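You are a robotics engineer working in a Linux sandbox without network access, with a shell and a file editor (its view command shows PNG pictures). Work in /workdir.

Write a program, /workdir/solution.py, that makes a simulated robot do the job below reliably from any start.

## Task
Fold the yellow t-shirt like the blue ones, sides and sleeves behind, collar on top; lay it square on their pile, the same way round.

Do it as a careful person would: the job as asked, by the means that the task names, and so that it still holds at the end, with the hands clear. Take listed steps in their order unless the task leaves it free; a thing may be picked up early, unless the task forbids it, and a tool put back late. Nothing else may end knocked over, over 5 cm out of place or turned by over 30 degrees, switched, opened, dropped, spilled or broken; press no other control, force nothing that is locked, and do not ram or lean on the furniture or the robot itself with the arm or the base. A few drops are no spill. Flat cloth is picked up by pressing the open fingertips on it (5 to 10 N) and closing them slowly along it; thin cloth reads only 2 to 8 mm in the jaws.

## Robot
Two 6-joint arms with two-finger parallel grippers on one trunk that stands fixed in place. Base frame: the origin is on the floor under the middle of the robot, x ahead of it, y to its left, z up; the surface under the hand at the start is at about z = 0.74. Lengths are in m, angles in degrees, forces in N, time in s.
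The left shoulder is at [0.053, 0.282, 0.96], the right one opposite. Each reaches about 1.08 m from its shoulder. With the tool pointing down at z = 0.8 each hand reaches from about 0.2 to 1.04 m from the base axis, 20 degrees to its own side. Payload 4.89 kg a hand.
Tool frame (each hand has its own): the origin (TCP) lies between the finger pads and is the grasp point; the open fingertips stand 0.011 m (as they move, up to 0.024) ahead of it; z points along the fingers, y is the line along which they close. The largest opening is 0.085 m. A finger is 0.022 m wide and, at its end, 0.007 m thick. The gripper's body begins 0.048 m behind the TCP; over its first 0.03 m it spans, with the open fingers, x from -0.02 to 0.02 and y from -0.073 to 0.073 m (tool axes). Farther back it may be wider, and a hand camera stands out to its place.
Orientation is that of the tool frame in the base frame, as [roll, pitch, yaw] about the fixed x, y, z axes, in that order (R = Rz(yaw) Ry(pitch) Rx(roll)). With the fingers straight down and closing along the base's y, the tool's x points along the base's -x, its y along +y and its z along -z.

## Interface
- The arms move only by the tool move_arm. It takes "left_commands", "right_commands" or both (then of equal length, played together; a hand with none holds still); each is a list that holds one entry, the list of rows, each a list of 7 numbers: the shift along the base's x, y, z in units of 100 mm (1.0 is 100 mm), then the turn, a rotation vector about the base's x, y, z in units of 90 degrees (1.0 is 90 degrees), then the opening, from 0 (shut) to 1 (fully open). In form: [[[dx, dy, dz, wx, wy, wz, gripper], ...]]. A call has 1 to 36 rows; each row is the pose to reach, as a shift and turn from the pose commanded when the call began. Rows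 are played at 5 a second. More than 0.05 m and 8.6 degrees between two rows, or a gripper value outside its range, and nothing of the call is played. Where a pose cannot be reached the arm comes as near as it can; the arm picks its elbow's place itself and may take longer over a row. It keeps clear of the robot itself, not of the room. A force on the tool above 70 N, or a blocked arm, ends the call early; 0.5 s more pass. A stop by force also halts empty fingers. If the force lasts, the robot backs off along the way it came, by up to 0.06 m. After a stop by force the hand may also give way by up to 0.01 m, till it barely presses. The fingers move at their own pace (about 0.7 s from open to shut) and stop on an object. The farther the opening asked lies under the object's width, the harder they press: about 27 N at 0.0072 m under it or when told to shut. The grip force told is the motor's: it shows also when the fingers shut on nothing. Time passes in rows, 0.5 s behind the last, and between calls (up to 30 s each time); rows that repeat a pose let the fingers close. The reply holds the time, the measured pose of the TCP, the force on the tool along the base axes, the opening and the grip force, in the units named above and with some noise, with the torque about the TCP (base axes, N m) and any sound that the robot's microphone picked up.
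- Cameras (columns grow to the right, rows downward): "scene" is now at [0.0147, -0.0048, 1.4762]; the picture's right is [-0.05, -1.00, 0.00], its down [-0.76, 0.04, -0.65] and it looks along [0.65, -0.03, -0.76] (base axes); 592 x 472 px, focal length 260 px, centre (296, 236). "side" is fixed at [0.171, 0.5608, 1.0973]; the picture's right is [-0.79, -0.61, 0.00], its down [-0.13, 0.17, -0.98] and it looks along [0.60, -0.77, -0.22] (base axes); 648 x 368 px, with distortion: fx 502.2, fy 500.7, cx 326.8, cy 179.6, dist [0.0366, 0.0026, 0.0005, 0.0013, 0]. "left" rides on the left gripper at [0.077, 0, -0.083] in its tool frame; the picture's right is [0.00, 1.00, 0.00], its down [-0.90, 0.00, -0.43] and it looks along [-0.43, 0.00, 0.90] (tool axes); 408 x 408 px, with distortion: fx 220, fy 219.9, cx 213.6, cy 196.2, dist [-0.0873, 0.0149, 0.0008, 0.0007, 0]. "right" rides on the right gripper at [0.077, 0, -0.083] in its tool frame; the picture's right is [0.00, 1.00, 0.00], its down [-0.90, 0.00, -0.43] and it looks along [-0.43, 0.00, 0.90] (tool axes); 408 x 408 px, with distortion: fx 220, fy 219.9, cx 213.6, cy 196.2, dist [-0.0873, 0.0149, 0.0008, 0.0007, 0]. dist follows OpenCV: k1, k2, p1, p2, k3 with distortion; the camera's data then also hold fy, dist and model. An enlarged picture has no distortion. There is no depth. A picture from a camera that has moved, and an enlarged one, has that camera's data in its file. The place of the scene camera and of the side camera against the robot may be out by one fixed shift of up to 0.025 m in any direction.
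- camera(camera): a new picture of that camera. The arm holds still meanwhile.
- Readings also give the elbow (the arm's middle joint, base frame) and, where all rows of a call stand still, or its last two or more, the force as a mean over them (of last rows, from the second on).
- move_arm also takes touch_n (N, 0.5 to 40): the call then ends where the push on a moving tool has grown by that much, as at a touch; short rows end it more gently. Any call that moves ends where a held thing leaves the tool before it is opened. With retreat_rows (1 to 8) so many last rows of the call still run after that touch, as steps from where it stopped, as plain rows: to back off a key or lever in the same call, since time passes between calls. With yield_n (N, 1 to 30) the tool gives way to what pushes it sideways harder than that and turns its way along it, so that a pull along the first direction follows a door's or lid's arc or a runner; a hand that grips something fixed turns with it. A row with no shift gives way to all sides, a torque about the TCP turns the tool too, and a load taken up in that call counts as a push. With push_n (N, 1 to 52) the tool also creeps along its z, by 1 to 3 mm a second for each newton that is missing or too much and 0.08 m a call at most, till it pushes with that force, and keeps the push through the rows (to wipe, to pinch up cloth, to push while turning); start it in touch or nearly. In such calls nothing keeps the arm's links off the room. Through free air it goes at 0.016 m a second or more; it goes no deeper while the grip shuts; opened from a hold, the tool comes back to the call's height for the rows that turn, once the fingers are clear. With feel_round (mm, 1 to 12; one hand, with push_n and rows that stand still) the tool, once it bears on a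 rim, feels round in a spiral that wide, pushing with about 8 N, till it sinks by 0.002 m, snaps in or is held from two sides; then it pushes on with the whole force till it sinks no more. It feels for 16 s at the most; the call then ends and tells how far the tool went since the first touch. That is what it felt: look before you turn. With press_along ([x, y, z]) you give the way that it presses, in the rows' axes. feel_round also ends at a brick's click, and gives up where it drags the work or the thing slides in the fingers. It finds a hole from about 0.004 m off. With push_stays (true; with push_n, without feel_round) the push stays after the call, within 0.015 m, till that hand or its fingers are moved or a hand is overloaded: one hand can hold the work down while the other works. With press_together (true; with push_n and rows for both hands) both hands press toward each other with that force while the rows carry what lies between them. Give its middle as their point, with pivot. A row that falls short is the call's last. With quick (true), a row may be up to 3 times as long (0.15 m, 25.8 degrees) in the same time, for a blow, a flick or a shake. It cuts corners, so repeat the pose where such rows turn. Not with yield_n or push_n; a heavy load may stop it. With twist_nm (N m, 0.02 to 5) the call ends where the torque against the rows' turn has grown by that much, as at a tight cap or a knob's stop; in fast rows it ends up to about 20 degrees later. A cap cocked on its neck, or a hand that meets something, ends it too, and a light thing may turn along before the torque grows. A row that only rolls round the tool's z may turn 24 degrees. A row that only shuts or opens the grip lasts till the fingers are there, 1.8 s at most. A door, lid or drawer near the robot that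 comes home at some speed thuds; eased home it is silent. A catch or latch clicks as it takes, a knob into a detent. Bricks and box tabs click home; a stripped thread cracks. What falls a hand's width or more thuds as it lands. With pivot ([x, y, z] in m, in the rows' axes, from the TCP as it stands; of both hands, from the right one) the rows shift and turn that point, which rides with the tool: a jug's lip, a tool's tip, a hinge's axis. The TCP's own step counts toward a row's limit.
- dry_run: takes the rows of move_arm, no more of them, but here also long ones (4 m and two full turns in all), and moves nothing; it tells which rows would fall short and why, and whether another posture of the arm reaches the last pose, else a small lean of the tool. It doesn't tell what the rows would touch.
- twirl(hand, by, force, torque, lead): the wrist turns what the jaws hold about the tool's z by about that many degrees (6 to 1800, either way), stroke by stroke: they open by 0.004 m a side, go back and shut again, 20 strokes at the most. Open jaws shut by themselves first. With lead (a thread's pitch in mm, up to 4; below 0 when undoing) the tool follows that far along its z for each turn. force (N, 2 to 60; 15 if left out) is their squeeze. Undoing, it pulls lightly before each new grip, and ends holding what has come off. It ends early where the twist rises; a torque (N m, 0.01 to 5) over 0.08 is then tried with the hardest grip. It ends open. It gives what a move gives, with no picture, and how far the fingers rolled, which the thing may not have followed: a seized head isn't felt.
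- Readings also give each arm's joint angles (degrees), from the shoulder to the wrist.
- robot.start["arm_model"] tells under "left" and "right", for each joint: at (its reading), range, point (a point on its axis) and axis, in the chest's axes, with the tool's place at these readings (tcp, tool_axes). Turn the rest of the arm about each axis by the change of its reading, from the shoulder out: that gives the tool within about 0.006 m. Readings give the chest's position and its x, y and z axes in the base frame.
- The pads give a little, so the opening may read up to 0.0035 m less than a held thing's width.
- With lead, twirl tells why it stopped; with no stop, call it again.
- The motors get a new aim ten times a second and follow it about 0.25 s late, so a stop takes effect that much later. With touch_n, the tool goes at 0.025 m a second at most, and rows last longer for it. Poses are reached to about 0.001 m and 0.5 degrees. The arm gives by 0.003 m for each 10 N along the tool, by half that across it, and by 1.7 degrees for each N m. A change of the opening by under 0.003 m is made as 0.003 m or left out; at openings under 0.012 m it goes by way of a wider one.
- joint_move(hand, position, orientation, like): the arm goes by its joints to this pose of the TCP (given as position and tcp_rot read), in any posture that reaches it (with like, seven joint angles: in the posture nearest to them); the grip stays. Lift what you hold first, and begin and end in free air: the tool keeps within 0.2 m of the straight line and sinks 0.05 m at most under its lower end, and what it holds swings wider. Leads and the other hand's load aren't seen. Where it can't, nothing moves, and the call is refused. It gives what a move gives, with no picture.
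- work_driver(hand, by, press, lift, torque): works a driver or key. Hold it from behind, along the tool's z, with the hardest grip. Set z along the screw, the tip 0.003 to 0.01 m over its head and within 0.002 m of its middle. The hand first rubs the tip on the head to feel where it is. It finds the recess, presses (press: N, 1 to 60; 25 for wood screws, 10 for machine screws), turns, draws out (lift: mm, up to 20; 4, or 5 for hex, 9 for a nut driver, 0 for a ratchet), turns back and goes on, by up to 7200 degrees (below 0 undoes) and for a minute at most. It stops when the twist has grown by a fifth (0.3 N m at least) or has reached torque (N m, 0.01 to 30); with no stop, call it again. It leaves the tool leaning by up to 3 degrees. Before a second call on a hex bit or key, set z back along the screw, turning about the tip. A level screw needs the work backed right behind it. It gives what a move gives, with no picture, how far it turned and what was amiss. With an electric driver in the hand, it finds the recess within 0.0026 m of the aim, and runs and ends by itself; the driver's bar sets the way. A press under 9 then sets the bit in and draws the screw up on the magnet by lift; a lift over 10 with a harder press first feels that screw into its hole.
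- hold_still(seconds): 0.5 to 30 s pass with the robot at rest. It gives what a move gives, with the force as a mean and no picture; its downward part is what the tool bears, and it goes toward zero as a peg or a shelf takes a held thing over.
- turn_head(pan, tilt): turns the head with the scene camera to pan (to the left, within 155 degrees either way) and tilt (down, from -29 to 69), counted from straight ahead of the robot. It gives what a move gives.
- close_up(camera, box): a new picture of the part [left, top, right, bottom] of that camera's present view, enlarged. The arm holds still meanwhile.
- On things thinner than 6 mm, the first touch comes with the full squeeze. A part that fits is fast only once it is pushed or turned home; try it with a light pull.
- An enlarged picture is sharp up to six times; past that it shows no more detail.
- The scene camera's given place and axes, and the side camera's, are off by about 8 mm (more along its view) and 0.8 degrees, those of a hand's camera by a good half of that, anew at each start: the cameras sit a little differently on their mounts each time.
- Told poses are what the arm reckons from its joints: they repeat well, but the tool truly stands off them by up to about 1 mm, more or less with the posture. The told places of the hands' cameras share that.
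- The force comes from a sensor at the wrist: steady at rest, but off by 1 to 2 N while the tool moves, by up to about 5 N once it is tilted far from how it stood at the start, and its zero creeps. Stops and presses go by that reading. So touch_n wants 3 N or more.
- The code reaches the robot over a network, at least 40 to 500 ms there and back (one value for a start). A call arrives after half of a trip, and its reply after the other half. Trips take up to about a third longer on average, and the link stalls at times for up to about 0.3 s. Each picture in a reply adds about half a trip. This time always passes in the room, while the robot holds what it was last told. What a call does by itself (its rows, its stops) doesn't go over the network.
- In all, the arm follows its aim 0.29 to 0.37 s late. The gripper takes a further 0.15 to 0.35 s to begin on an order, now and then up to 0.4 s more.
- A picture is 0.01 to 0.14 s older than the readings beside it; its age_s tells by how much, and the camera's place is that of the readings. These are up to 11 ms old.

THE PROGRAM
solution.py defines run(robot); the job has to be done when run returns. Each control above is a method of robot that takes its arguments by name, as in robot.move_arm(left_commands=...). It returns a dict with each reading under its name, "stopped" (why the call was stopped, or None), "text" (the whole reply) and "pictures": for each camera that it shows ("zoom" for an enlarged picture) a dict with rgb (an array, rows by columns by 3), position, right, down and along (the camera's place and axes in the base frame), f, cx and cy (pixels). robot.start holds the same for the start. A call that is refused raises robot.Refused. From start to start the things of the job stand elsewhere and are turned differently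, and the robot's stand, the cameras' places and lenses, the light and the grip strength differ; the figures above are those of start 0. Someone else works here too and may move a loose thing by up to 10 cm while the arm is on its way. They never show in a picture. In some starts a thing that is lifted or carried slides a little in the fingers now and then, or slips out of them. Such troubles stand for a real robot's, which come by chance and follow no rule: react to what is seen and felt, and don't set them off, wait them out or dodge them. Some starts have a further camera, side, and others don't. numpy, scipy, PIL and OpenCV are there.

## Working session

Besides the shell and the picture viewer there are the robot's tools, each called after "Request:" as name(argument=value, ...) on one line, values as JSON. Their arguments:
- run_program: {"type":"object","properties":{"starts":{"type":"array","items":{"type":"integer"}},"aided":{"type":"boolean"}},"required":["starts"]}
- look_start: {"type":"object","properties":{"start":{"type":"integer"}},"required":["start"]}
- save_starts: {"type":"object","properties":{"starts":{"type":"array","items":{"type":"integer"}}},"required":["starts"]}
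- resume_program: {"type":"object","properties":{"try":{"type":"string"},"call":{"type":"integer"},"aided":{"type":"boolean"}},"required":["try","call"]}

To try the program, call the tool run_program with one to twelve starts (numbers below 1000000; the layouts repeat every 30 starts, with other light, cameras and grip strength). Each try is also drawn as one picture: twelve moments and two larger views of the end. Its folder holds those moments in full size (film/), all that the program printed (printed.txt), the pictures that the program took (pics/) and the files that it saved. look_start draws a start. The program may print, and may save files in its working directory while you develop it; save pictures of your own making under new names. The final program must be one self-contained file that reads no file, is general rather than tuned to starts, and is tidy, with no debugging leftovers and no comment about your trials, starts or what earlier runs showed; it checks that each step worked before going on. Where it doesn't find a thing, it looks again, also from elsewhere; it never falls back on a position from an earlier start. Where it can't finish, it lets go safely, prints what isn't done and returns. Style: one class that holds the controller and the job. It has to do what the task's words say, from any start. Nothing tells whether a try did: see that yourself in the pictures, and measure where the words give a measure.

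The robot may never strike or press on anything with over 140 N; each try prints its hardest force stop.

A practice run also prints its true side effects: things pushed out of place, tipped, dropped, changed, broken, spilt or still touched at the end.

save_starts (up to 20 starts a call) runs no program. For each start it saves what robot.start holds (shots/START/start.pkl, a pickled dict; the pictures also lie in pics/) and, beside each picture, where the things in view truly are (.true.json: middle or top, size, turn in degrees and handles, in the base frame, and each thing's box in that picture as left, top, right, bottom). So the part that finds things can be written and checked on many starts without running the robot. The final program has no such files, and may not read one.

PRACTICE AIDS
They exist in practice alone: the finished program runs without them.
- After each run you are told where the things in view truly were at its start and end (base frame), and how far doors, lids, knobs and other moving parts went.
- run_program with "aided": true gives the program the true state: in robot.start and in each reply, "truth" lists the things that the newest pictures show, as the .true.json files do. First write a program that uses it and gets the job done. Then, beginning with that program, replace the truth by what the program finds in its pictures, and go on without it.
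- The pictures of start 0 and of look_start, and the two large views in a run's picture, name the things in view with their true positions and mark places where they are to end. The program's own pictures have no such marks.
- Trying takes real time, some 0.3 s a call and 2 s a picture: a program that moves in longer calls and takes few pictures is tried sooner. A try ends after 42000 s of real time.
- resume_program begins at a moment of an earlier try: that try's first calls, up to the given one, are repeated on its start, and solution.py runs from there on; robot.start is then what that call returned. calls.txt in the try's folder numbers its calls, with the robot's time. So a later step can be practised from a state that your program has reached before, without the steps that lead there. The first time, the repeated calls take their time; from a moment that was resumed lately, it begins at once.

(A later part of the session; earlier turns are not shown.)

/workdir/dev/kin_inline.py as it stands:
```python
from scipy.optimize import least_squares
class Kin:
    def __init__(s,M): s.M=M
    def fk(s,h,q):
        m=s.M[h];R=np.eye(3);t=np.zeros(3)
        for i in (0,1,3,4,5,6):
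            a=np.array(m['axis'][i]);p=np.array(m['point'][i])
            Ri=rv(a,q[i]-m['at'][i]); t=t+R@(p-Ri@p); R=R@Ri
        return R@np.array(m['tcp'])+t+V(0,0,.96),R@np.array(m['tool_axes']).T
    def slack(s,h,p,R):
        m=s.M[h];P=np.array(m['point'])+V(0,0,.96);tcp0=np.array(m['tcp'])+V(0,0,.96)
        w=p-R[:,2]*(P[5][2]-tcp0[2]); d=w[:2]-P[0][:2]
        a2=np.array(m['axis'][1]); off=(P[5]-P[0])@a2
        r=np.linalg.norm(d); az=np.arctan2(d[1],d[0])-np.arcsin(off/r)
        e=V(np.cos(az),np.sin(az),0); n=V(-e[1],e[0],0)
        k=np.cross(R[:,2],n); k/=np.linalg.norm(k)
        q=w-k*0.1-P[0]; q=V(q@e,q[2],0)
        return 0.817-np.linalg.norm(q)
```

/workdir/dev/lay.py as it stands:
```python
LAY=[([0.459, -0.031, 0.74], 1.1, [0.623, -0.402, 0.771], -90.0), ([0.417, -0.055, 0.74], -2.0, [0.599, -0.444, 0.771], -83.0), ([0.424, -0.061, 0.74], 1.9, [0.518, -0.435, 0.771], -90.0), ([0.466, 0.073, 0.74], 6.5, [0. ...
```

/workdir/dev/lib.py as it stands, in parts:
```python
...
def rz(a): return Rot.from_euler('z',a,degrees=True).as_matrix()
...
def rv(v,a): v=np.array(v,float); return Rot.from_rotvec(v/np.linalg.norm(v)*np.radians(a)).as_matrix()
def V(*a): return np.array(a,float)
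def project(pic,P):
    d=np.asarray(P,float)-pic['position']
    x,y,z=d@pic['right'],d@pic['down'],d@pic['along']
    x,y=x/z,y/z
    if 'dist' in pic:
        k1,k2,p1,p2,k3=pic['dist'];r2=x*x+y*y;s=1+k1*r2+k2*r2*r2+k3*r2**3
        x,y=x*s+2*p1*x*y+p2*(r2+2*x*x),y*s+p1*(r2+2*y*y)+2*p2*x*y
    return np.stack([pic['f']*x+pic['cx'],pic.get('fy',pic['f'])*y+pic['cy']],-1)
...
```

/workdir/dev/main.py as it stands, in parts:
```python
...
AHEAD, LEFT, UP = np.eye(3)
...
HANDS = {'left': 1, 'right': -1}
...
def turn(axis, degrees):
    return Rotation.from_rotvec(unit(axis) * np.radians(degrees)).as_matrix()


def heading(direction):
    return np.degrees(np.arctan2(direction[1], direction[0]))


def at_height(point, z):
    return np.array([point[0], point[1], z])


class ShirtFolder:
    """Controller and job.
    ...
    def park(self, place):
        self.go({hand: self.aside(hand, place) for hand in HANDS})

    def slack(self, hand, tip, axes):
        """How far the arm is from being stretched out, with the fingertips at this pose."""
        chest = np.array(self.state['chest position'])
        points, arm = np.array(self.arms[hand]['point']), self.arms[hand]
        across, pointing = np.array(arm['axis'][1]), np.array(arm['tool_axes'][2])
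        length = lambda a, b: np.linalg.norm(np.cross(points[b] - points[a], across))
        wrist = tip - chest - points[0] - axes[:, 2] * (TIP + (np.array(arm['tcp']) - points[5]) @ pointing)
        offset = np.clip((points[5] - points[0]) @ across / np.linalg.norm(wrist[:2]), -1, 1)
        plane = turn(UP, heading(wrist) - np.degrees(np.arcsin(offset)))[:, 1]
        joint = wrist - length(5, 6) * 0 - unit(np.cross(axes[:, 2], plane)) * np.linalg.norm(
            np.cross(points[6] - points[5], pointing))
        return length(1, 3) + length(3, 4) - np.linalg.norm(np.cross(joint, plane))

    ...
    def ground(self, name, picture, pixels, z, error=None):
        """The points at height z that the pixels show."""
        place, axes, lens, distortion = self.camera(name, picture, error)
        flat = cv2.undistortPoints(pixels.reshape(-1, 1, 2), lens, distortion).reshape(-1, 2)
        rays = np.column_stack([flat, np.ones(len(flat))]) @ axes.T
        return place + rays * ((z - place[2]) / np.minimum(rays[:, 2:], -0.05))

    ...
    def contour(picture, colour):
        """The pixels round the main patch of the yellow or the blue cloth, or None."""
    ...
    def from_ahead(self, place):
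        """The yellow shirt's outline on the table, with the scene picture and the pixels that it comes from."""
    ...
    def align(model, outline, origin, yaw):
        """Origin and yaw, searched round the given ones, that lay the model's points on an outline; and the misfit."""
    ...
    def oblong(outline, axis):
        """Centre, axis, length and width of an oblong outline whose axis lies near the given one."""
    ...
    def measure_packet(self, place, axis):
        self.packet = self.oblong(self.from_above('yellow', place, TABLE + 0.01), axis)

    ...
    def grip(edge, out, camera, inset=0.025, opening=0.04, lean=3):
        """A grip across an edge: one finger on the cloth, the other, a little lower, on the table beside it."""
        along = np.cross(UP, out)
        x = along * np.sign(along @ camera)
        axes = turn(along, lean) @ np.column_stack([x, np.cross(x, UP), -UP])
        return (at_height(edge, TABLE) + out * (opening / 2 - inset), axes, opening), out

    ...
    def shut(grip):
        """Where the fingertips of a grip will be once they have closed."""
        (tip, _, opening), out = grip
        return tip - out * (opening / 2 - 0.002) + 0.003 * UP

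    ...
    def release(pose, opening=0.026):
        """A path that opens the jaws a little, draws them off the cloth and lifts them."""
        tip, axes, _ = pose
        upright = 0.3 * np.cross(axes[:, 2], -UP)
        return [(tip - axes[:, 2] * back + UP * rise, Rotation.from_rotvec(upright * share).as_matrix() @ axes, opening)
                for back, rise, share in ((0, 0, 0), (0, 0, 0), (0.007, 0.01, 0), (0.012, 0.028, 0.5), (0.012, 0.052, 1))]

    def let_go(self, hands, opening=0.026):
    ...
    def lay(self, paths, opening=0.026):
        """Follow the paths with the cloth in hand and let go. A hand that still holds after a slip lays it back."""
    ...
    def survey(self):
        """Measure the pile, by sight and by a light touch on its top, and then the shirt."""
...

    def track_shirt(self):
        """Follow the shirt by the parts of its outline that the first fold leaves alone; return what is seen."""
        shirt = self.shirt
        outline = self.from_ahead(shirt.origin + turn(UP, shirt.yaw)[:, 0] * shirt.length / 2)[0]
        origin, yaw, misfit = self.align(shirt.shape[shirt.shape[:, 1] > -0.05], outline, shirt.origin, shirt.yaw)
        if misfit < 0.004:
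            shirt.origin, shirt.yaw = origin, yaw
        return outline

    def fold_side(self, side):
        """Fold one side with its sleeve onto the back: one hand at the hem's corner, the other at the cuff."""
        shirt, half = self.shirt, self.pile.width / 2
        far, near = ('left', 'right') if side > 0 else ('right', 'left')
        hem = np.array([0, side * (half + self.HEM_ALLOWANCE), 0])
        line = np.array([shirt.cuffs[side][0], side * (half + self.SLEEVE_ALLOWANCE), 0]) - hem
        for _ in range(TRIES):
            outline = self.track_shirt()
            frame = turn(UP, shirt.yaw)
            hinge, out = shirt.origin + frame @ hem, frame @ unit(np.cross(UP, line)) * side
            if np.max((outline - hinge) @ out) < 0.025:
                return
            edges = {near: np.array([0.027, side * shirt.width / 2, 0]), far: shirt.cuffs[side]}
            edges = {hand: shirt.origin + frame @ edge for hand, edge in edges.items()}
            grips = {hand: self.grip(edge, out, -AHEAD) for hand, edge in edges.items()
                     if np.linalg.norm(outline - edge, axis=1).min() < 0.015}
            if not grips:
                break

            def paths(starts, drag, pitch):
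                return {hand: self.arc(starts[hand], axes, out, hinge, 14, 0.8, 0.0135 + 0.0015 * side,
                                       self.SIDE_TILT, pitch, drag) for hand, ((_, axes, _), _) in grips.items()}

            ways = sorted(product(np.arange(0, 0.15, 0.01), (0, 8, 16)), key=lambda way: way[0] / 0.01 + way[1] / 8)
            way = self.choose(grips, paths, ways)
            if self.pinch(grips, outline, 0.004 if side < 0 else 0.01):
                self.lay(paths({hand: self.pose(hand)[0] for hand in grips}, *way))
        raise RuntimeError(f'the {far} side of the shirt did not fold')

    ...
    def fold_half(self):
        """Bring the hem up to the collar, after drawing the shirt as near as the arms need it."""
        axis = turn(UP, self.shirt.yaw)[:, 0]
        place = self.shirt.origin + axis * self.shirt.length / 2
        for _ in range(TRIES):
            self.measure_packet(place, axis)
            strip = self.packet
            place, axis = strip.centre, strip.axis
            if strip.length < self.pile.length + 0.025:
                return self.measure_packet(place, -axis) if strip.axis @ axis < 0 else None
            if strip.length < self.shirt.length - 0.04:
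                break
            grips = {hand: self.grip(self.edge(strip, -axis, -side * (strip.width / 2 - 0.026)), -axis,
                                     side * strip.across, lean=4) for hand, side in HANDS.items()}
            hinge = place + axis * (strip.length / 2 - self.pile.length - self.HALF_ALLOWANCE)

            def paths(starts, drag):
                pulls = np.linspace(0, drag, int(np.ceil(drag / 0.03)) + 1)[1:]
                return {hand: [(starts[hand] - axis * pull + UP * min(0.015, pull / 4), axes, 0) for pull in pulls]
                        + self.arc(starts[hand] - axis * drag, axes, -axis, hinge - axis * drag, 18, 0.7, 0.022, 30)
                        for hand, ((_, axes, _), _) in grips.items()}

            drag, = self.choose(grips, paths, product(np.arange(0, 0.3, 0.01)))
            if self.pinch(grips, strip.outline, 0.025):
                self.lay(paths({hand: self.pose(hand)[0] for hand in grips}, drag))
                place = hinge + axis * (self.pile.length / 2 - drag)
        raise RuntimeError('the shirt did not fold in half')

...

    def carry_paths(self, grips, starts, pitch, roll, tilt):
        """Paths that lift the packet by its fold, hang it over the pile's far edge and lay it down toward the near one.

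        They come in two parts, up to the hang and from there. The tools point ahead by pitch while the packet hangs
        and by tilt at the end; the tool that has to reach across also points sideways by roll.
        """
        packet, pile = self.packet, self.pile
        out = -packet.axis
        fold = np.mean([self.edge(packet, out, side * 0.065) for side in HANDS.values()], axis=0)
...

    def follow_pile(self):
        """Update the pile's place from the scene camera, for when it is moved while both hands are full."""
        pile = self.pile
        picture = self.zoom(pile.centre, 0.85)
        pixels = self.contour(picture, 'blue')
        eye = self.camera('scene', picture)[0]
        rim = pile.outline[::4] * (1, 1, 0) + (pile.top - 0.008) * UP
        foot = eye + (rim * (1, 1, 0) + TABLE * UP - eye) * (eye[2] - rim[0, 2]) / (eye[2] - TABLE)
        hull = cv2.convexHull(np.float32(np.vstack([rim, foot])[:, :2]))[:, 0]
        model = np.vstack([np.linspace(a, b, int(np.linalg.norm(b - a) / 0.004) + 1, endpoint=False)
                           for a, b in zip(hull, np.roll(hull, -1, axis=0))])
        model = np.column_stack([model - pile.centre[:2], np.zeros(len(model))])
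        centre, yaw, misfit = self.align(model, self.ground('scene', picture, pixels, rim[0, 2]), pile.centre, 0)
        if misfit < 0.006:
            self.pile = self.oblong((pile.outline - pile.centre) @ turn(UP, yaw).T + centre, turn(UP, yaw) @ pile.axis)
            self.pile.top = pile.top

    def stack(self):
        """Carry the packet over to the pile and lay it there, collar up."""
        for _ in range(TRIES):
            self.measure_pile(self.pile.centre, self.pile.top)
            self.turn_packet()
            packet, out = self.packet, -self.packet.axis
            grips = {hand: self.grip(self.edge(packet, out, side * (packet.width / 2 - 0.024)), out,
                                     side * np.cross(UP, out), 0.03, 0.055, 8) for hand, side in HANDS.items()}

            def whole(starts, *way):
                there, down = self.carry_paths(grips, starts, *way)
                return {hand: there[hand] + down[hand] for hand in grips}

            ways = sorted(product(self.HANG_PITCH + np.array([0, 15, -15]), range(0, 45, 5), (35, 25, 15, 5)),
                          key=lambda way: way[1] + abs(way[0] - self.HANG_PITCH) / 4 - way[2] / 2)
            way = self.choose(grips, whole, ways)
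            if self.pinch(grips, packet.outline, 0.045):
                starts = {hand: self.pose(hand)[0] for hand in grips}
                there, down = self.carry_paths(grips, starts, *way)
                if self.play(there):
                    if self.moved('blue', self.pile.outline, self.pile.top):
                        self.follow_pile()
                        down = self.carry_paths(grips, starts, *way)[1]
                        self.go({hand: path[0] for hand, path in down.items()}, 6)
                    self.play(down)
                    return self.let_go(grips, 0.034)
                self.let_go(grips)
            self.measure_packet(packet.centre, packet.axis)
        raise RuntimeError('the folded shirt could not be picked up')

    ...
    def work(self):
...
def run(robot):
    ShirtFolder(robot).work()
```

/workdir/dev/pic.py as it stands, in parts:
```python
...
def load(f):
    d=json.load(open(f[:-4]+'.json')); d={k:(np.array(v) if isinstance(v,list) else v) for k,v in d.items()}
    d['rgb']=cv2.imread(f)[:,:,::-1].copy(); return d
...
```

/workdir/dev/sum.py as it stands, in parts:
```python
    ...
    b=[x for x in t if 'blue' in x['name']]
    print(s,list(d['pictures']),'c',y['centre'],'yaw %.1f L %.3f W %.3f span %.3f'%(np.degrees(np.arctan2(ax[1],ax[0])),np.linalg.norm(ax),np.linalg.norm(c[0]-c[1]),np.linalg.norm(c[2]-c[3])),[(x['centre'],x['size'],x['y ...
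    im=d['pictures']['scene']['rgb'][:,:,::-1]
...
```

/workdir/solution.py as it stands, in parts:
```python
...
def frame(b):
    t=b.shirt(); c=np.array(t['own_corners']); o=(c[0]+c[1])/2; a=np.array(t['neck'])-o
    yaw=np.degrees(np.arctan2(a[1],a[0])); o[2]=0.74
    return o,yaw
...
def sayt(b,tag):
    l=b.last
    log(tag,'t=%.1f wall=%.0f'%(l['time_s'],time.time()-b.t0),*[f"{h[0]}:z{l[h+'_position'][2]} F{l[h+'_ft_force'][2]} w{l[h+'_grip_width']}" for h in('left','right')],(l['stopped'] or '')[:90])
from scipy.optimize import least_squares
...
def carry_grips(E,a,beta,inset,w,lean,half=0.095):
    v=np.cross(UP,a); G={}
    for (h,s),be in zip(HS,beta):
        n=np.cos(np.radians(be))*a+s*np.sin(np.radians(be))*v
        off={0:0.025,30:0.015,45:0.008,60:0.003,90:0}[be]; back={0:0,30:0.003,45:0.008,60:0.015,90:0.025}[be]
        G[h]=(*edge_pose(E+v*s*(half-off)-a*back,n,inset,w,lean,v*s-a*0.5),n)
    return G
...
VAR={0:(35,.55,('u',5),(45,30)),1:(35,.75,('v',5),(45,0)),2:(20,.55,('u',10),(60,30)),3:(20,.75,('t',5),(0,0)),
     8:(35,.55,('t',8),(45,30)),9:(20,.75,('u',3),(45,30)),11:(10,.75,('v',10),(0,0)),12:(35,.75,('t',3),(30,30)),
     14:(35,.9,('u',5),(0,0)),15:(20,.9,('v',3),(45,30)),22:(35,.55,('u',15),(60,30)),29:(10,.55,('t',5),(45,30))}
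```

```bash
cd /workdir && cat > dev/fake2.py <<'E'
"""stand-in with a geometric cloth and a crude renderer; checks code paths, row limits, reach, perception logic"""
import sys,pickle,json,os,time,numpy as np,cv2,importlib;sys.path[:0]=['/workdir','/workdir/dev']
from lib import *
exec(open('/workdir/dev/kin_inline.py').read()); exec(open('/workdir/dev/lay.py').read())
def fill(poly,res):
    poly=np.array(poly); lo=poly.min(0); im=np.zeros(((np.ptp(poly,axis=0)/res).astype(int)+2)[::-1],np.uint8)
    cv2.fillPoly(im,[np.int32((poly-lo)/res*16)],1,shift=4); v,u=np.nonzero(im); return np.column_stack([u*res+lo[0],v*res+lo[1],0*u])
H=[(0,.1665),(.262,.1665),(.247,.203),(.34,.255),(.448,.053),(.4345,.02)]
SH=fill(H+[(u,-v) for u,v in H[::-1]],0.0015)
H=[(-.1145,.0945),(.09,.0945),(.1145,.053),(.101,.02)]; BL=fill(H+[(u,-v) for u,v in H[::-1]],0.0015)
class Fake:
    class Refused(Exception): pass
    def __init__(s,n,events=()):
        s.start=pickle.load(open(f'/workdir/shots/{n%30}/start.pkl','rb')); rng=np.random.default_rng(n); s.K=Kin(s.start['arm_model'])
        s.st={k:v for k,v in s.start.items() if k!='pictures'}; s.rows=s.calls=s.pics=s.drys=0; s.events=dict(events)
        o,yaw,pc,py=LAY[n%30]; s.cloth=SH@rz(yaw).T+V(o[0],o[1],.742); s.pc=V(pc[0],pc[1],0); s.py=py+90
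        s.err={'scene':np.r_[rng.normal(0,.012,3),rng.normal(0,.008,3)],'right':np.r_[rng.normal(0,.003,3),rng.normal(0,.005,3)]}
        p=s.start['pictures']['right']; R=s.R('right'); s.rel=((p['position']-s.st['right_position'])@R,R.T@np.column_stack([p['right'],p['down'],p['along']]))
        s.held={}; s.pinches=0
    def R(s,h): return Rot.from_euler('xyz',s.st[h+'_tcp_rot'],degrees=True).as_matrix()
    def tip(s,h): return np.array(s.st[h+'_position'])+0.024*s.R(h)[:,2]
    def poses(s,kw):
        out={}
        for h in('left','right'):
            if h+'_commands' in kw:
                r=np.array(kw[h+'_commands'][0]); assert len(r)<=36 and r[:,6].min()>=0 and r[:,6].max()<=1,r
                out[h]=[(np.array(s.st[h+'_position'])+x[:3]*.1,Rot.from_rotvec(x[3:6]*np.pi/2).as_matrix()@s.R(h),x[6]) for x in r]
        assert len({len(v) for v in out.values()})==1
        return out
    def move_arm(s,**kw):
        s.st=dict(s.st,stopped=None); s.calls+=1; P=s.poses(kw); rel={}
        for h,path in P.items():
            p0,R0=np.array(s.st[h+'_position']),s.R(h); pp,RR=p0,R0
            for p,R,g in path:
                d=np.linalg.norm(p-pp); a=np.degrees(Rot.from_matrix(R@RR.T).magnitude()); sl=s.K.slack(h,p,R)
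                if d>0.05 or a>8.6 or sl<0:
                    import traceback; print('LIMIT',h,round(d,3),round(a,1),round(sl,3),[(f.name,f.lineno) for f in traceback.extract_stack()[-4:-1]])
                pp,RR=p,R
                if h in s.held:
                    if g>0: rel[h]=s.held.pop(h)
                    else: s.held[h].append(p+0.024*R[:,2])
            p=p.copy()
            if 'push_n' in kw: p[2]=0.741-0.024*R[2,2]
            if 'touch_n' in kw and np.linalg.norm((p-s.pc)[:2])<.09: p[2]=0.806; s.st['stopped']='touch'
            if 'push_n' in kw and g==1: s.cloth=(s.cloth-p0*V(1,1,0))@rz(np.degrees(Rot.from_matrix(R@R0.T).as_rotvec()[2])).T+p*V(1,1,0)
            s.st[h+'_position']=p.tolist(); s.st[h+'_tcp_rot']=Rot.from_matrix(R).as_euler('xyz',degrees=True).tolist()
            s.st[h+'_ft_force']=[0,0,kw.get('push_n',0)]
            if 'push_n' in kw and g==0 and np.linalg.norm((s.cloth-s.tip(h))[:,:2],axis=1).min()<.003: s.held[h]=[s.tip(h)]
            s.st[h+'_grip_width']=0.003 if h in s.held else g*0.085
        if rel: s.drop(rel)
        if 'push_n' in kw and g==0: s.pinches+=1
        for k in list(s.events):
            if k[0]=='shirt' and s.pinches==k[1] and 'push_n' not in kw and not s.held and max(s.tip(h)[2] for h in P)<.82 and len(P)==2 and not rel:
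                d=s.events.pop(k); c=s.cloth.mean(0); s.cloth=(s.cloth-c)@rz(d[2]).T+c+V(d[0],d[1],0)
            if k[0]=='pile' and s.pinches==k[1]: d=s.events.pop(k); s.pc+=V(d[0],d[1],0); s.py+=d[2]
        n=len(path); s.rows+=n; s.st['time_s']+=n*0.2+1
        return s.st
    def drop(s,rel):
        A=np.array([np.array(v)[0] for v in rel.values()]); B=np.array([v[-1] for v in rel.values()]); M=np.mean([v for v in rel.values()],0)
        if len(M)<3: return
        if M[:,2].max()>0.97 and B[0,2]>0.78:
            e0,e1=A[0]-A[1],B[0]-B[1]; R=rz(np.degrees(np.arctan2(e1[1],e1[0])-np.arctan2(e0[1],e0[0])))@rv(e0*V(1,1,0),180)
            s.cloth=(s.cloth-A.mean(0))@R.T+B.mean(0); s.cloth[:,2]=0.792; return
        k=M[:,2].argmax(); m=(M[k]-M[-1])*V(1,1,0); m/=np.linalg.norm(m); line=M[k]@m
        drag=2*line-(M[0]+M[-1])@m; s.cloth+=m*drag; line-=0.008; d=s.cloth@m-line; f=d>0
        s.cloth[f]-=2*d[f,None]*m; s.cloth[f,2]+=0.005
    def dry_run(s,**kw):
        s.drys+=1; return {'text':'every row is in reach' if min(s.K.slack(h,p,R) for h,q in s.poses(kw).items() for p,R,g in q)>0 else 'no'}
    def hold_still(s,seconds): s.st['time_s']+=seconds; return s.st
    def render(s,name,pic):
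        s.pics+=1; A=np.column_stack([pic['right'],pic['down'],pic['along']]); e=s.err[name]; B=A@Rot.from_rotvec(e[3:]).as_matrix()
        true=dict(pic,position=pic['position']+A@e[:3],right=B[:,0],down=B[:,1],along=B[:,2]); im=np.full_like(pic['rgb'],180); h,w=im.shape[:2]
        pile=np.vstack([BL@rz(s.py).T+s.pc+V(0,0,z) for z in(.742,.752,.763,.775)])
        for P,c in((pile,(50,85,140)),(s.cloth,(190,155,60))):
            uv=project(true,P[(P-true['position'])@true['along']>0.6*np.linalg.norm(P-true['position'],axis=1)]); uv=np.floor(uv).astype(int); uv=uv[(uv>=0).all(1)&(uv<(w,h)).all(1)]
            m=np.zeros((h,w),np.uint8); m[uv[:,1],uv[:,0]]=1; im[cv2.morphologyEx(m,cv2.MORPH_CLOSE,np.ones((3,3)))>0]=c
        return dict(pic,rgb=im)
    def camera(s,camera):
        pic=dict(s.start['pictures'][camera])
        if camera=='right': R=s.R('right'); A=R@s.rel[1]; pic.update(position=s.st['right_position']+R@s.rel[0],right=A[:,0],down=A[:,1],along=A[:,2])
        return {**s.st,'pictures':{camera:s.render(camera,pic)}}
    def close_up(s,camera,box):
        pic=dict(s.start['pictures'][camera]); k=pic['rgb'].shape[1]/(box[2]-box[0]); pic.pop('dist',0); pic.pop('fy',0)
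        pic.update(f=pic['f']*k,cx=(pic['cx']-box[0])*k,cy=(pic['cy']-box[1])*k)
        return {**s.st,'pictures':{'zoom':s.render(camera,pic)}}
if __name__=='__main__':
    import solution; os.makedirs('/tmp/f',exist_ok=True); os.chdir('/tmp/f'); ev=eval(os.environ.get('EV','{}'))
    for n in sys.argv[1:]:
        t=time.time(); f=Fake(int(n),ev); solution.run(f); c=(f.cloth-f.pc)@rz(f.py)
        print(n,'rows',f.rows,'calls',f.calls,'pics',f.pics,'dry',f.drys,'t %.0f'%f.st['time_s'],'cpu %.0f'%(time.time()-t),c.min(0)[:2].round(3),c.max(0)[:2].round(3))
E
cp dev/main.py solution.py; python3 dev/fake2.py 0 3 19 4
```

```text
Not done: the shirt lies on the pile, but 0.048 m off its edges or size
0 rows 532 calls 59 pics 28 dry 5 t 171 cpu 7 [-0.15  -0.068] [0.093 0.08 ]
Not done: the shirt lies on the pile, but 0.050 m off its edges or size
3 rows 532 calls 59 pics 28 dry 5 t 171 cpu 5 [-0.149 -0.069] [0.092 0.077]
Not done: the arms cannot reach far enough
19 rows 434 calls 51 pics 25 dry 4 t 143 cpu 12 [-0.118  0.278] [0.122 0.425]
Not done: the arms cannot reach far enough
4 rows 444 calls 51 pics 25 dry 4 t 145 cpu 13 [-0.037  0.302] [0.201 0.45 ]
```

```bash
cd /workdir && python3 - <<'E'
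import re
s=open('dev/fake2.py').read()
s=s.replace("k=M[:,2].argmax(); m=(M[k]-M[-1])*V(1,1,0); m/=np.linalg.norm(m); line=M[k]@m","k=M[:,2].argmax(); m=(M[k]-M[-1])*V(1,1,0); m/=np.linalg.norm(m); line=M[len(M)-(9 if abs(m[1])>.7 else 11)]@m")
s=s.replace("line-=0.008;","line-=0.005;")
open('dev/fake2.py','w').write(s)
E
cat > /tmp/t.py <<'E'
import sys;sys.path[:0]=['/workdir','/workdir/dev']
import solution,numpy as np
from fake2 import Fake
F=solution.ShirtFolder
old=F.choose
def choose(self,grips,paths,ways):
    ways=list(ways)
    try:
        w=old(self,grips,paths,ways); print('  way',np.round(w,3)); return w
    except RuntimeError:
        starts={h:self.shut(g) for h,g in grips.items()}
        best=max(ways,key=lambda w:min(self.slack(h,t,a) for h,p in paths(starts,*w).items() for t,a,_ in p))
        print(best)
        for h,p in paths(starts,*best).items(): print(h,np.round([self.slack(h,t,a) for t,a,_ in p+self.release(p[-1])],3))
        raise
F.choose=choose
for n in sys.argv[1:]:
    f=Fake(int(n)); solution.run(f); print(n)
E
python3 /tmp/t.py 19 4 0
```

```text
  way [0. 0.]
  way [0. 0.]
  way [0. 0.]
  way [0.04]
(np.int64(55), 40, 35)
left [ 0.057  0.06   0.064  0.069  0.073  0.078  0.082  0.087  0.09   0.093
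  0.096  0.097  0.098  0.097  0.095  0.091  0.086  0.079  0.071  0.062
  0.053  0.044  0.035  0.026  0.017  0.009  0.002 -0.004 -0.009 -0.013
 -0.016 -0.01  -0.006  0.001  0.005  0.008  0.009  0.008  0.005  0.001
 -0.005 -0.013 -0.011 -0.004  0.003  0.009  0.015  0.015  0.015  0.016
  0.008 -0.003]
right [0.148 0.151 0.155 0.16  0.165 0.17  0.175 0.179 0.183 0.186 0.188 0.189
 0.201 0.213 0.225 0.237 0.248 0.259 0.269 0.278 0.286 0.293 0.299 0.304
 0.308 0.312 0.315 0.318 0.322 0.326 0.33  0.341 0.352 0.368 0.384 0.401
 0.418 0.435 0.452 0.468 0.485 0.502 0.518 0.535 0.551 0.567 0.582 0.582
 0.582 0.583 0.561 0.532]
Not done: the arms cannot reach far enough
19
  way [0. 0.]
  way [ 0. 16.]
  way [0. 0.]
  way [0.16]
(np.int64(55), 40, 35)
left [ 0.061  0.064  0.068  0.072  0.076  0.081  0.085  0.089  0.092  0.095
  0.097  0.098  0.099  0.099  0.097  0.094  0.09   0.084  0.078  0.07
  0.063  0.055  0.046  0.039  0.032  0.025  0.019  0.015  0.011  0.009
  0.007  0.012  0.017  0.02   0.021  0.021  0.018  0.014  0.009  0.001
 -0.007 -0.018 -0.018 -0.012 -0.007 -0.002  0.002  0.002  0.002  0.002
 -0.005 -0.014]
right [0.168 0.171 0.176 0.18  0.185 0.19  0.194 0.199 0.202 0.205 0.207 0.208
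 0.221 0.236 0.25  0.265 0.28  0.294 0.308 0.321 0.333 0.344 0.354 0.362
 0.37  0.377 0.383 0.389 0.395 0.401 0.407 0.42  0.432 0.447 0.463 0.479
 0.496 0.512 0.528 0.545 0.561 0.578 0.594 0.61  0.626 0.642 0.657 0.657
 0.657 0.655 0.629 0.597]
Not done: the arms cannot reach far enough
4
  way [0. 0.]
  way [0. 0.]
  way [0. 0.]
  way [0.11]
  way [55 20 35]
Not done: the shirt lies on the pile, but 0.050 m off its edges or size
0
```

```bash
cd /workdir && python3 - <<'E'
s=open('dev/main.py').read()
old=s[s.index("    def carry_paths("):s.index("    def follow_pile(")]
new='''    def carry_grips(self):
        """Grips on the packet's fold. The hand that has to reach across to the pile leans that way as it needs to."""
        packet, pile, grips = self.packet, self.pile, {}
        for hand, side in HANDS.items():
            edge = self.edge(packet, -packet.axis, side * (packet.width / 2 - 0.024))
            (tip, axes, opening), out = self.grip(edge, -packet.axis, -side * packet.across, 0.03, 0.055, 8)
            end = at_height(pile.centre - 0.09 * pile.axis + 0.065 * side * pile.across, pile.top)
            for lean in range(0, 15, 2):
                leaning = turn(out, -side * lean) @ axes
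                if self.slack(hand, end, turn(pile.across, -45) @ leaning) > 0.04:
                    break
            grips[hand] = (tip, leaning, opening), out
        return grips

    def carry_paths(self, grips, starts, pitch, roll, tilt):
        """Paths that lift the packet by its fold, hang it over the pile's far edge and lay it down toward the near one.

        They come in two parts, up to the hang and from there. Both tools point ahead by pitch while the packet hangs.
        The one on the pile's side ends at tilt; the other also points sideways by roll for a while, to reach across.
        """
        packet, pile = self.packet, self.pile
        out = -packet.axis
        fold = np.mean([self.edge(packet, out, side * 0.065) for side in HANDS.values()], axis=0)
        start = np.mean(list(starts.values()), axis=0)
        start -= packet.across * ((start - fold) @ packet.across)
        inset = (fold - start) @ out
        hang = packet.length - inset
        swing = (heading(pile.axis) - heading(out) + 180) % 360 - 180
        lifted = at_height(start - out * 0.7 * hang, pile.top + hang + 0.025)
        over = at_height(pile.centre + pile.axis * (packet.length / 2 + self.OVERSHOOT), lifted[2])
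        landed = over - 0.045 * UP - 0.005 * pile.axis
        end = at_height(pile.centre - pile.axis * (packet.length / 2 - inset), pile.top + 0.012)

        # Each key holds the point between the hands and how far the lift, the way over and the laying have got.
        def steps(rows):
            return np.linspace(0, 1, rows + 1)[1:]

        there = [(start + (lifted - start) * (t ** 1.5, t ** 1.5, t), t, 0, 0) for t in steps(12)]
        there += [(lifted + (over - lifted) * (t + np.sin(np.pi * t / 2) ** 2) / 2, 1, t, 0)
                  for t in steps(int(np.linalg.norm(over - lifted) / 0.03) + 5)]
        down = [(over + (landed - over) * t, 1, 1, 0) for t in steps(2)]
        down += [(landed + (end - landed) * (t, t, t ** 1.15), 1, 1, t) for t in steps(14)]

        def pose(hand, point, _, gone, laid):
            (_, axes, _), _ = grips[hand]
            across = HANDS[hand] * pile.centre[1] < 0
            ahead = pitch * gone * (1 - laid) + (45 if across else tilt) * laid
            sideways = -HANDS[hand] * roll * across * gone * (1 - laid)
            swung = turn(UP, swing * gone)
            return (point + swung @ packet.across * ((starts[hand] - start) @ packet.across),
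                    swung @ turn(packet.across, ahead) @ turn(out, sideways) @ axes, 0)

        return [{hand: [pose(hand, *key) for key in keys] for hand in grips} for keys in (there, down)]

'''
new=new.replace("t ** 1.5, t), t, 0, 0)","t ** 1.5, t), 0, 0)").replace("/ 2, 1, t, 0)","/ 2, t, 0)").replace("* t, 1, 1, 0)","* t, 1, 0)").replace("1.15), 1, 1, t)","1.15), 1, t)").replace("point, _, gone","point, gone").replace("how far the lift, the way over","how far the way over")
s=s.replace(old,new)
old=s[s.index("            packet, out = self.packet, -self.packet.axis\n"):s.index("            def whole(")]
s=s.replace(old,"            packet, grips = self.packet, self.carry_grips()\n\n")
s=s.replace("""        tip, axes, _ = pose
        upright = 0.3 * np.cross(axes[:, 2], -UP)
        return [(tip - axes[:, 2] * back + UP * rise, Rotation.from_rotvec(upright * share).as_matrix() @ axes, opening)
                for back, rise, share in ((0, 0, 0), (0, 0, 0), (0.007, 0.01, 0), (0.012, 0.028, 0.5), (0.012, 0.052, 1))]
""","""        tip, axes, _ = pose
        return [(tip - axes[:, 2] * back + UP * rise, axes, opening)
                for back, rise in ((0, 0), (0, 0), (0.007, 0.01), (0.012, 0.028), (0.012, 0.052))]
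""")
s=s.replace("joint = wrist - length(5, 6) * 0 - unit","joint = wrist - unit")
s=s.replace("np.array([0, 15, -15]), range(0, 45, 5)","np.array([0, 15, 30, -15]), range(0, 45, 5)")
open('dev/main.py','w').write(s)
E
cp dev/main.py solution.py; sed -i 's/w=old(self,grips,paths,ways); print(.  way.,np.round(w,3)); return w/w=old(self,grips,paths,ways); print("  ",np.round(w,3),"lean %.0f"%np.degrees(np.arcsin(abs(grips["left"][0][1][2,0]))),end=""); return w/' /tmp/t.py; (python3 /tmp/t.py $(seq 0 14) > /tmp/a.txt & python3 /tmp/t.py $(seq 15 29) > /tmp/b.txt; wait); cat /tmp/a.txt /tmp/b.txt
```

```text
   [0. 0.] lean 0   [0. 8.] lean 0   [0. 0.] lean 0   [0. 0.] lean 0Traceback (most recent call last):
  File "/tmp/t.py", line 18, in <module>
    f=Fake(int(n)); solution.run(f); print(n)
                    ~~~~~~~~~~~~^^^
  File "/workdir/solution.py", line 683, in run
    ShirtFolder(robot).work()
    ~~~~~~~~~~~~~~~~~~~~~~~^^
  File "/workdir/solution.py", line 672, in work
    self.fold_side(1)
    ~~~~~~~~~~~~~~^^^
  File "/workdir/solution.py", line 494, in fold_side
    way = self.choose(grips, paths, ways)
  File "/tmp/t.py", line 9, in choose
    w=old(self,grips,paths,ways); print("  ",np.round(w,3),"lean %.0f"%np.degrees(np.arcsin(abs(grips["left"][0][1][2,0]))),end=""); return w
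                                                                                                ~~~~~^^^^^^^^
KeyError: 'left'
Traceback (most recent call last):
  File "/tmp/t.py", line 18, in <module>
    f=Fake(int(n)); solution.run(f); print(n)
                    ~~~~~~~~~~~~^^^
  File "/workdir/solution.py", line 683, in run
    ShirtFolder(robot).work()
    ~~~~~~~~~~~~~~~~~~~~~~~^^
  File "/workdir/solution.py", line 672, in work
    self.fold_side(1)
    ~~~~~~~~~~~~~~^^^
  File "/workdir/solution.py", line 494, in fold_side
    way = self.choose(grips, paths, ways)
  File "/tmp/t.py", line 9, in choose
    w=old(self,grips,paths,ways); print("  ",np.round(w,3),"lean %.0f"%np.degrees(np.arcsin(abs(grips["left"][0][1][2,0]))),end=""); return w
                                                                                                ~~~~~^^^^^^^^
KeyError: 'left'
```

```bash
cd /workdir && python3 - <<'E'
s=open('dev/main.py').read()
old=s[s.index("    def track_shirt("):s.index("    def fold_side(")]
new='''    def track_shirt(self):
        """Look at the shirt and, until it is a strip, follow its frame by the side that is folded last."""
        shirt = self.shirt
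        axis = turn(UP, shirt.yaw)[:, 0]
        outline = self.from_ahead(shirt.origin + axis * shirt.length / 2)[0]
        strip = self.oblong(outline, axis)
        if strip.span < self.pile.width + 0.04:
            shirt.origin, shirt.yaw = strip.centre - strip.axis * shirt.length / 2, heading(strip.axis)
        else:
            origin, yaw, misfit = self.align(shirt.shape[shirt.shape[:, 1] > -0.05], outline, shirt.origin, shirt.yaw)
            if misfit < 0.003:
                shirt.origin, shirt.yaw = origin, yaw
        return outline

'''
s=s.replace(old,new)
s=s.replace("return self.measure_packet(place, -axis) if strip.axis @ axis < 0 else None","return")
open('dev/main.py','w').write(s)
E
cp dev/main.py solution.py; (python3 /tmp/t.py $(seq 0 14) > /tmp/a.txt & python3 /tmp/t.py $(seq 15 29) > /tmp/b.txt; wait); cat /tmp/a.txt /tmp/b.txt | paste - - | sed 's/lean 0//g' | cut -c1-200
```

```text
   [0. 0.]    [0. 8.]    [0.08]    [70  0 35] The yellow shirt lies folded on the pile.	0
   [0. 0.]    [0. 0.]    [0.06]    [70 10 35] The yellow shirt lies folded on the pile.	1
   [0. 0.]    [0. 0.]    [0.05]    [55  0 35] The yellow shirt lies folded on the pile.	2
   [ 0. 16.]    [0. 0.]    [0.14]    [40  0 35] The yellow shirt lies folded on the pile.	3
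   [0. 0.]    [ 0. 16.]    [0.12]    [70 15 35] lean 6The yellow shirt lies folded on the pile.	4
   [ 0.02 16.  ]    [0. 0.]    [0.12]    [40  0 35] The yellow shirt lies folded on the pile.	5
   [ 0.02 16.  ]    [0. 0.]    [0.15]    [40  0 35] The yellow shirt lies folded on the pile.	6
   [ 0. 16.]    [0. 0.]    [0.11]    [70  5 35] The yellow shirt lies folded on the pile.	7
   [0. 0.]    [0. 0.]    [0.05]    [70 10 35] The yellow shirt lies folded on the pile.	8
   [0. 0.]    [0. 0.]    [0.02]    [55  0 35] The yellow shirt lies folded on the pile.	9
   [0. 0.]    [0. 8.]    [0.04]    [55 10 35] lean 6The yellow shirt lies folded on the pile.	10
   [ 0. 16.]    [0. 0.]    [0.11]    [40  0 35] The yellow shirt lies folded on the pile.	11
   [0. 0.]    [0. 0.]    [0.03]    [70  0 35] The yellow shirt lies folded on the pile.	12
   [0. 0.]    [ 0.02 16.  ]    [0.11]    [70 15 35] The yellow shirt lies folded on the pile.	13
   [0. 0.]    [0. 0.]    [0.04]    [40  0 35] The yellow shirt lies folded on the pile.	14
   [0. 0.]    [0. 0.]    [0.03]    [70  0 35] The yellow shirt lies folded on the pile.	15
   [0. 0.]    [0. 0.]    [0.08]    [40  0 35] The yellow shirt lies folded on the pile.	16
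   [0. 0.]    [0. 0.]    [0.03]    [55  0 35] The yellow shirt lies folded on the pile.	17
   [0. 8.]    [0. 0.]    [0.08]    [40  0 35] The yellow shirt lies folded on the pile.	18
   [0. 0.]    [0. 0.]    [0.]    [70 25 35] lean 2The yellow shirt lies folded on the pile.	19
   [0. 0.]    [ 0. 16.]    [0.13]    [70 10 35] The yellow shirt lies folded on the pile.	20
   [0. 0.]    [0. 8.]    [0.09]    [70  0 35] The yellow shirt lies folded on the pile.	21
   [0. 0.]    [0. 0.]    [0.04]    [70  0 35] The yellow shirt lies folded on the pile.	22
   [0. 0.]    [1.0e-02 1.6e+01]    [0.12]    [55 10 35] lean 8The yellow shirt lies folded on the pile.	23
   [0. 0.]    [0. 8.]    [0.08]    [70  0 35] The yellow shirt lies folded on the pile.	24
   [0. 0.]    [0. 0.]    [0.07]    [70 10 35] The yellow shirt lies folded on the pile.	25
   [0. 0.]    [0. 0.]    [0.05]    [40  0 35] The yellow shirt lies folded on the pile.	26
   [ 0. 16.]    [0. 0.]    [0.12]    [55  0 35] The yellow shirt lies folded on the pile.	27
   [0. 0.]    [ 0. 16.]    [0.12]    [70  5 35] The yellow shirt lies folded on the pile.	28
   [0. 0.]    [0. 0.]    [0.02]    [40  0 35] The yellow shirt lies folded on the pile.	29
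```

```bash
cd /workdir && cat > dev/hooks.py <<'E'


import json, time
def log(*a):
    with open('log.txt','a') as f: print(*a,file=f)
def r3(x): return np.round(x,3).tolist()
class Dev(ShirtFolder):
    def __init__(s,robot):
        super().__init__(robot); s.t0=time.time(); s.n=0; s.lay_no=None
        T=robot.start.get('truth')
        if T:
            T=T if isinstance(T,list) else T['things']; y=[x for x in T if 'yellow' in x['name']][0]; c=np.array(y['own_corners']); o=(c[0]+c[1])/2
            s.lay_no=int(np.argmin([np.linalg.norm(np.array(l[0])-o) for l in LAY]))
            var=VAR.get(s.lay_no,{}); s.__dict__.update(var); log('layout',s.lay_no,var)
    def truth(s,tag):
        r=s.robot.camera(camera='scene'); T=r.get('truth')
        if T:
            T=T if isinstance(T,list) else T['things']
            log('T',tag,json.dumps([x for x in T if 'shirt' in x['name']]))
    def say(s,tag):
        l=s.state
        log(tag,'t=%.1f wall=%.0f'%(l['time_s'],time.time()-s.t0),*[f"{h[0]}:{r3(s.pose(h)[0])} F{l[h+'_ft_force'][2]} w{l[h+'_grip_width']}" for h in HANDS],(l['stopped'] or '')[:120],*[k+str(v)[:100] for k,v in l.items() if 'reach' in k])
    def save(s,name,pic):
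        s.n+=1; cv2.imwrite(f'v_{name}.png',pic['rgb'][:,:,::-1]); json.dump({k:(v.tolist() if hasattr(v,'tolist') else v) for k,v in pic.items() if k!='rgb'},open(f'v_{name}.json','w'))
    def side(s,name):
        if 'side' in s.robot.start['pictures']:
            try:
                pic=s.robot.start['pictures']['side']; P=(s.pose('left')[0]+s.pose('right')[0])/2-0.05*UP; d=P-pic['position']; z=d@pic['along']
                u=pic['f']*(d@pic['right'])/z+pic['cx']; v=pic['f']*(d@pic['down'])/z+pic['cy']; H,W=pic['rgb'].shape[:2]; w=min(W,0.55*pic['f']/z)/2; h=w*H/W
                u=np.clip(u,w,W-w); v=np.clip(v,h,H-h)
                s.save(name,s.robot.close_up(camera='side',box=[int(u-w),int(v-h),int(u+w),int(v+h)])['pictures']['zoom'])
            except Exception as e: log('side',e)
    def play(s,paths,**o):
        r=super().play(paths,**o)
        if not r or o or any(s.opening[h]==0 for h in paths): s.say('play %d %s %s'%(len(list(paths.values())[0]),o,r))
        return r
    def peer(s,*a):
        s.pic=super().peer(*a); return s.pic
    def zoom(s,*a):
        s.zpic=super().zoom(*a); return s.zpic
    def calibrate(s):
        super().calibrate(); log('errors',{k:r3(v*1000) for k,v in s.errors.items()})
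    def box(s,tag,b): log(tag,'c',r3(b.centre[:2]),'yaw %.1f L %.3f W %.3f span %.3f'%(heading(b.axis),b.length,b.width,b.span)); np.save(f'o_{tag}.npy',b.outline)
    def measure_pile(s,*a):
        super().measure_pile(*a); s.np_=getattr(s,'np_',0)+1; s.box(f'pile{s.np_}',s.pile); log(' top %.4f'%s.pile.top); s.save(f'pile{s.np_}',s.pic)
    def measure_packet(s,*a):
        super().measure_packet(*a); s.nk=getattr(s,'nk',0)+1; s.box(f'packet{s.nk}',s.packet); s.save(f'packet{s.nk}',s.pic); s.truth(f'packet{s.nk}')
        s.save(f'packet{s.nk}s',ShirtFolder.zoom(s,s.packet.centre,0.6 if s.packet.length>0.3 else 0.42))
    def measure_shirt(s,o):
        super().measure_shirt(o); t=s.shirt; log('shirt',r3(t.origin[:2]),'yaw %.1f L %.3f W %.3f'%(t.yaw,t.length,t.width),{k:r3(v[:2]) for k,v in t.cuffs.items()}); s.truth('start')
    def track_shirt(s):
        o=super().track_shirt(); t=s.shirt; s.nt=getattr(s,'nt',0)+1; log('track',r3(t.origin[:2]),'yaw %.1f'%t.yaw); s.save(f'track{s.nt}',s.zpic); np.save(f'o_track{s.nt}.npy',(o-t.origin)@turn(UP,t.yaw)); return o
    def moved(s,colour,*a):
        r=super().moved(colour,*a); s.nm=getattr(s,'nm',0)+1; log('moved',colour,r); s.save(f'moved{s.nm}',s.zpic)
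        if colour=='blue': s.side('hang')
        return r
    def choose(s,*a):
        w=super().choose(*a); log('way',r3(w)); return w
    def feasible(s,*a):
        robot=s.robot
        class Tap:
            def dry_run(_,**k):
                r=robot.dry_run(**k)
                if 'every row is in reach' not in r['text']: log('dry',r['text'][-260:].replace('\n',' '))
                return r
        s.robot=Tap()
        try: return super().feasible(*a)
        finally: s.robot=robot
    def let_go(s,hands,opening=0.026):
        if opening==0.034: s.side('laid'); s.save('laids',ShirtFolder.zoom(s,s.pile.centre,0.5))
        super().let_go(hands,opening)
    def check(s):
        try: super().check()
        finally:
            s.save('end',s.pic); px=s.contour(s.pic,'yellow')
            if px is not None: s.box('end',s.oblong(s.ground('right',s.pic,px,s.pile.top+0.01),s.pile.axis))
            s.park(0*UP-0.2*LEFT); s.save('ends',ShirtFolder.zoom(s,s.pile.centre+0.05*UP,0.42)); s.truth('end')
def run(robot):
    d=Dev(robot)
    if MODE=='survey': d.survey(); d.track_shirt(); d.say('done')
    else: d.work(); d.say('done')
E
cat > dev/build.sh <<'E'
#!/bin/bash
cd /workdir; cat dev/main.py dev/hooks.py dev/lay.py dev/var.py > solution.py
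E
chmod +x dev/build.sh; printf "MODE='survey'\nVAR={}\n" > dev/var.py; dev/build.sh; python3 dev/fake2.py 3; sed -i 's/survey/all/' dev/var.py; dev/build.sh; rm -f /tmp/f/*; python3 dev/fake2.py 3; cut -c1-150 /tmp/f/log.txt | head -70; printf "MODE='survey'\nVAR={}\n" > dev/var.py; dev/build.sh
```

```text
3 rows 114 calls 12 pics 13 dry 0 t 38 cpu 2 [-0.144  0.16 ] [0.327 0.667]
The yellow shirt lies folded on the pile.
3 rows 484 calls 53 pics 38 dry 4 t 155 cpu 5 [-0.122 -0.105] [0.123 0.106]
errors {'scene': [22.617, -30.658, 5.366, -4.481, -1.662, -1.031], 'right': [-5.986, -1.146, -2.492, 15.512, 0.82, -1.753]}
pile1 c [0.59, -0.302] yaw 0.1 L 0.231 W 0.190 span 0.191
 top 0.7800
play 4 {} True t=21.3 wall=2 l:[0.52, 0.3, 0.94] F0 w0.085 r:[0.59, -0.302, 0.85] F0 w0.0 
play 36 {'touch_n': 3} False t=29.5 wall=2 l:[0.52, 0.3, 0.94] F0 w0.085 r:[0.59, -0.302, 0.782] F0 w0.0 touch
play 2 {} True t=30.9 wall=2 l:[0.52, 0.3, 0.94] F0 w0.085 r:[0.59, -0.302, 0.85] F0 w0.0 
pile2 c [0.59, -0.302] yaw 0.0 L 0.230 W 0.190 span 0.190
 top 0.7820
shirt [0.466, 0.073] yaw 6.4 L 0.447 W 0.333 {1: [0.302, 0.232], -1: [0.303, -0.231]}
track [0.466, 0.073] yaw 6.4
way [0.0, 16.0]
play 3 {'push_n': 7} True t=44.6 wall=2 l:[0.511, -0.084, 0.741] F7 w0.04 r:[0.793, -0.118, 0.741] F7 w0.04 
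moved yellow False
play 6 {'push_n': 7} True t=46.8 wall=2 l:[0.51, -0.066, 0.741] F7 w0.003 r:[0.791, -0.1, 0.741] F7 w0.003 
play 15 {} True t=50.8 wall=2 l:[0.502, 0.021, 0.753] F0 w0.003 r:[0.775, 0.1, 0.753] F0 w0.003 
track [0.466, 0.073] yaw 6.4
track [0.466, 0.073] yaw 6.4
way [0.0, 0.0]
play 3 {'push_n': 7} True t=64.2 wall=3 l:[0.741, 0.332, 0.741] F7 w0.04 r:[0.475, 0.237, 0.741] F7 w0.04 
moved yellow False
play 6 {'push_n': 7} True t=66.4 wall=3 l:[0.743, 0.314, 0.741] F7 w0.003 r:[0.477, 0.219, 0.741] F7 w0.003 
play 15 {} True t=70.4 wall=3 l:[0.772, 0.115, 0.756] F0 w0.003 r:[0.49, 0.132, 0.756] F0 w0.003 
track [0.465, 0.073] yaw 6.4
packet1 c [0.687, 0.098] yaw 6.5 L 0.440 W 0.199 span 0.210
way [0.14]
play 3 {'push_n': 7} True t=85.9 wall=4 l:[0.466, 0.146, 0.741] F7 w0.04 r:[0.482, 0.0, 0.741] F7 w0.04 
moved yellow False
play 6 {'push_n': 7} True t=88.1 wall=4 l:[0.484, 0.148, 0.741] F7 w0.003 r:[0.5, 0.003, 0.741] F7 w0.003 
play 24 {} True t=93.9 wall=4 l:[0.688, 0.172, 0.763] F0 w0.003 r:[0.706, 0.026, 0.763] F0 w0.003 
packet2 c [0.649, 0.093] yaw 6.4 L 0.241 W 0.204 span 0.209
pile3 c [0.59, -0.302] yaw 0.0 L 0.230 W 0.190 span 0.191
 top 0.7820
play 3 {'push_n': 5} True t=111.5 wall=4 l:[0.52, 0.3, 0.94] F0 w0.026 r:[0.629, 0.091, 0.741] F5 w0.085 
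moved yellow False
play 14 {'push_n': 5} True t=115.3 wall=4 l:[0.52, 0.3, 0.94] F0 w0.026 r:[0.65, 0.073, 0.741] F5 w0.085 
play 14 {'push_n': 5} True t=119.1 wall=4 l:[0.52, 0.3, 0.94] F0 w0.026 r:[0.669, 0.093, 0.741] F5 w0.085 
packet3 c [0.649, 0.093] yaw -180.0 L 0.242 W 0.204 span 0.209
way [40, 0, 35]
play 3 {'push_n': 7} True t=129.8 wall=5 l:[0.766, 0.171, 0.741] F7 w0.055 r:[0.766, 0.015, 0.741] F7 w0.055 
moved yellow False
play 9 {'push_n': 7} True t=132.6 wall=5 l:[0.74, 0.171, 0.741] F7 w0.003 r:[0.74, 0.015, 0.741] F7 w0.003 
play 30 {} True t=139.6 wall=5 l:[0.721, -0.223, 1.021] F0 w0.003 r:[0.721, -0.38, 1.021] F0 w0.003 
moved blue False
side 'side'
play 16 {} True t=143.8 wall=5 l:[0.498, -0.223, 0.794] F0 w0.003 r:[0.498, -0.38, 0.794] F0 w0.003 
side 'side'
end c [0.591, -0.302] yaw -0.1 L 0.244 W 0.206 span 0.211
done t=155.3 wall=5 l:[0.52, 0.36, 0.94] F0 w0.034 r:[0.52, -0.36, 0.94] F0 w0.085 
```

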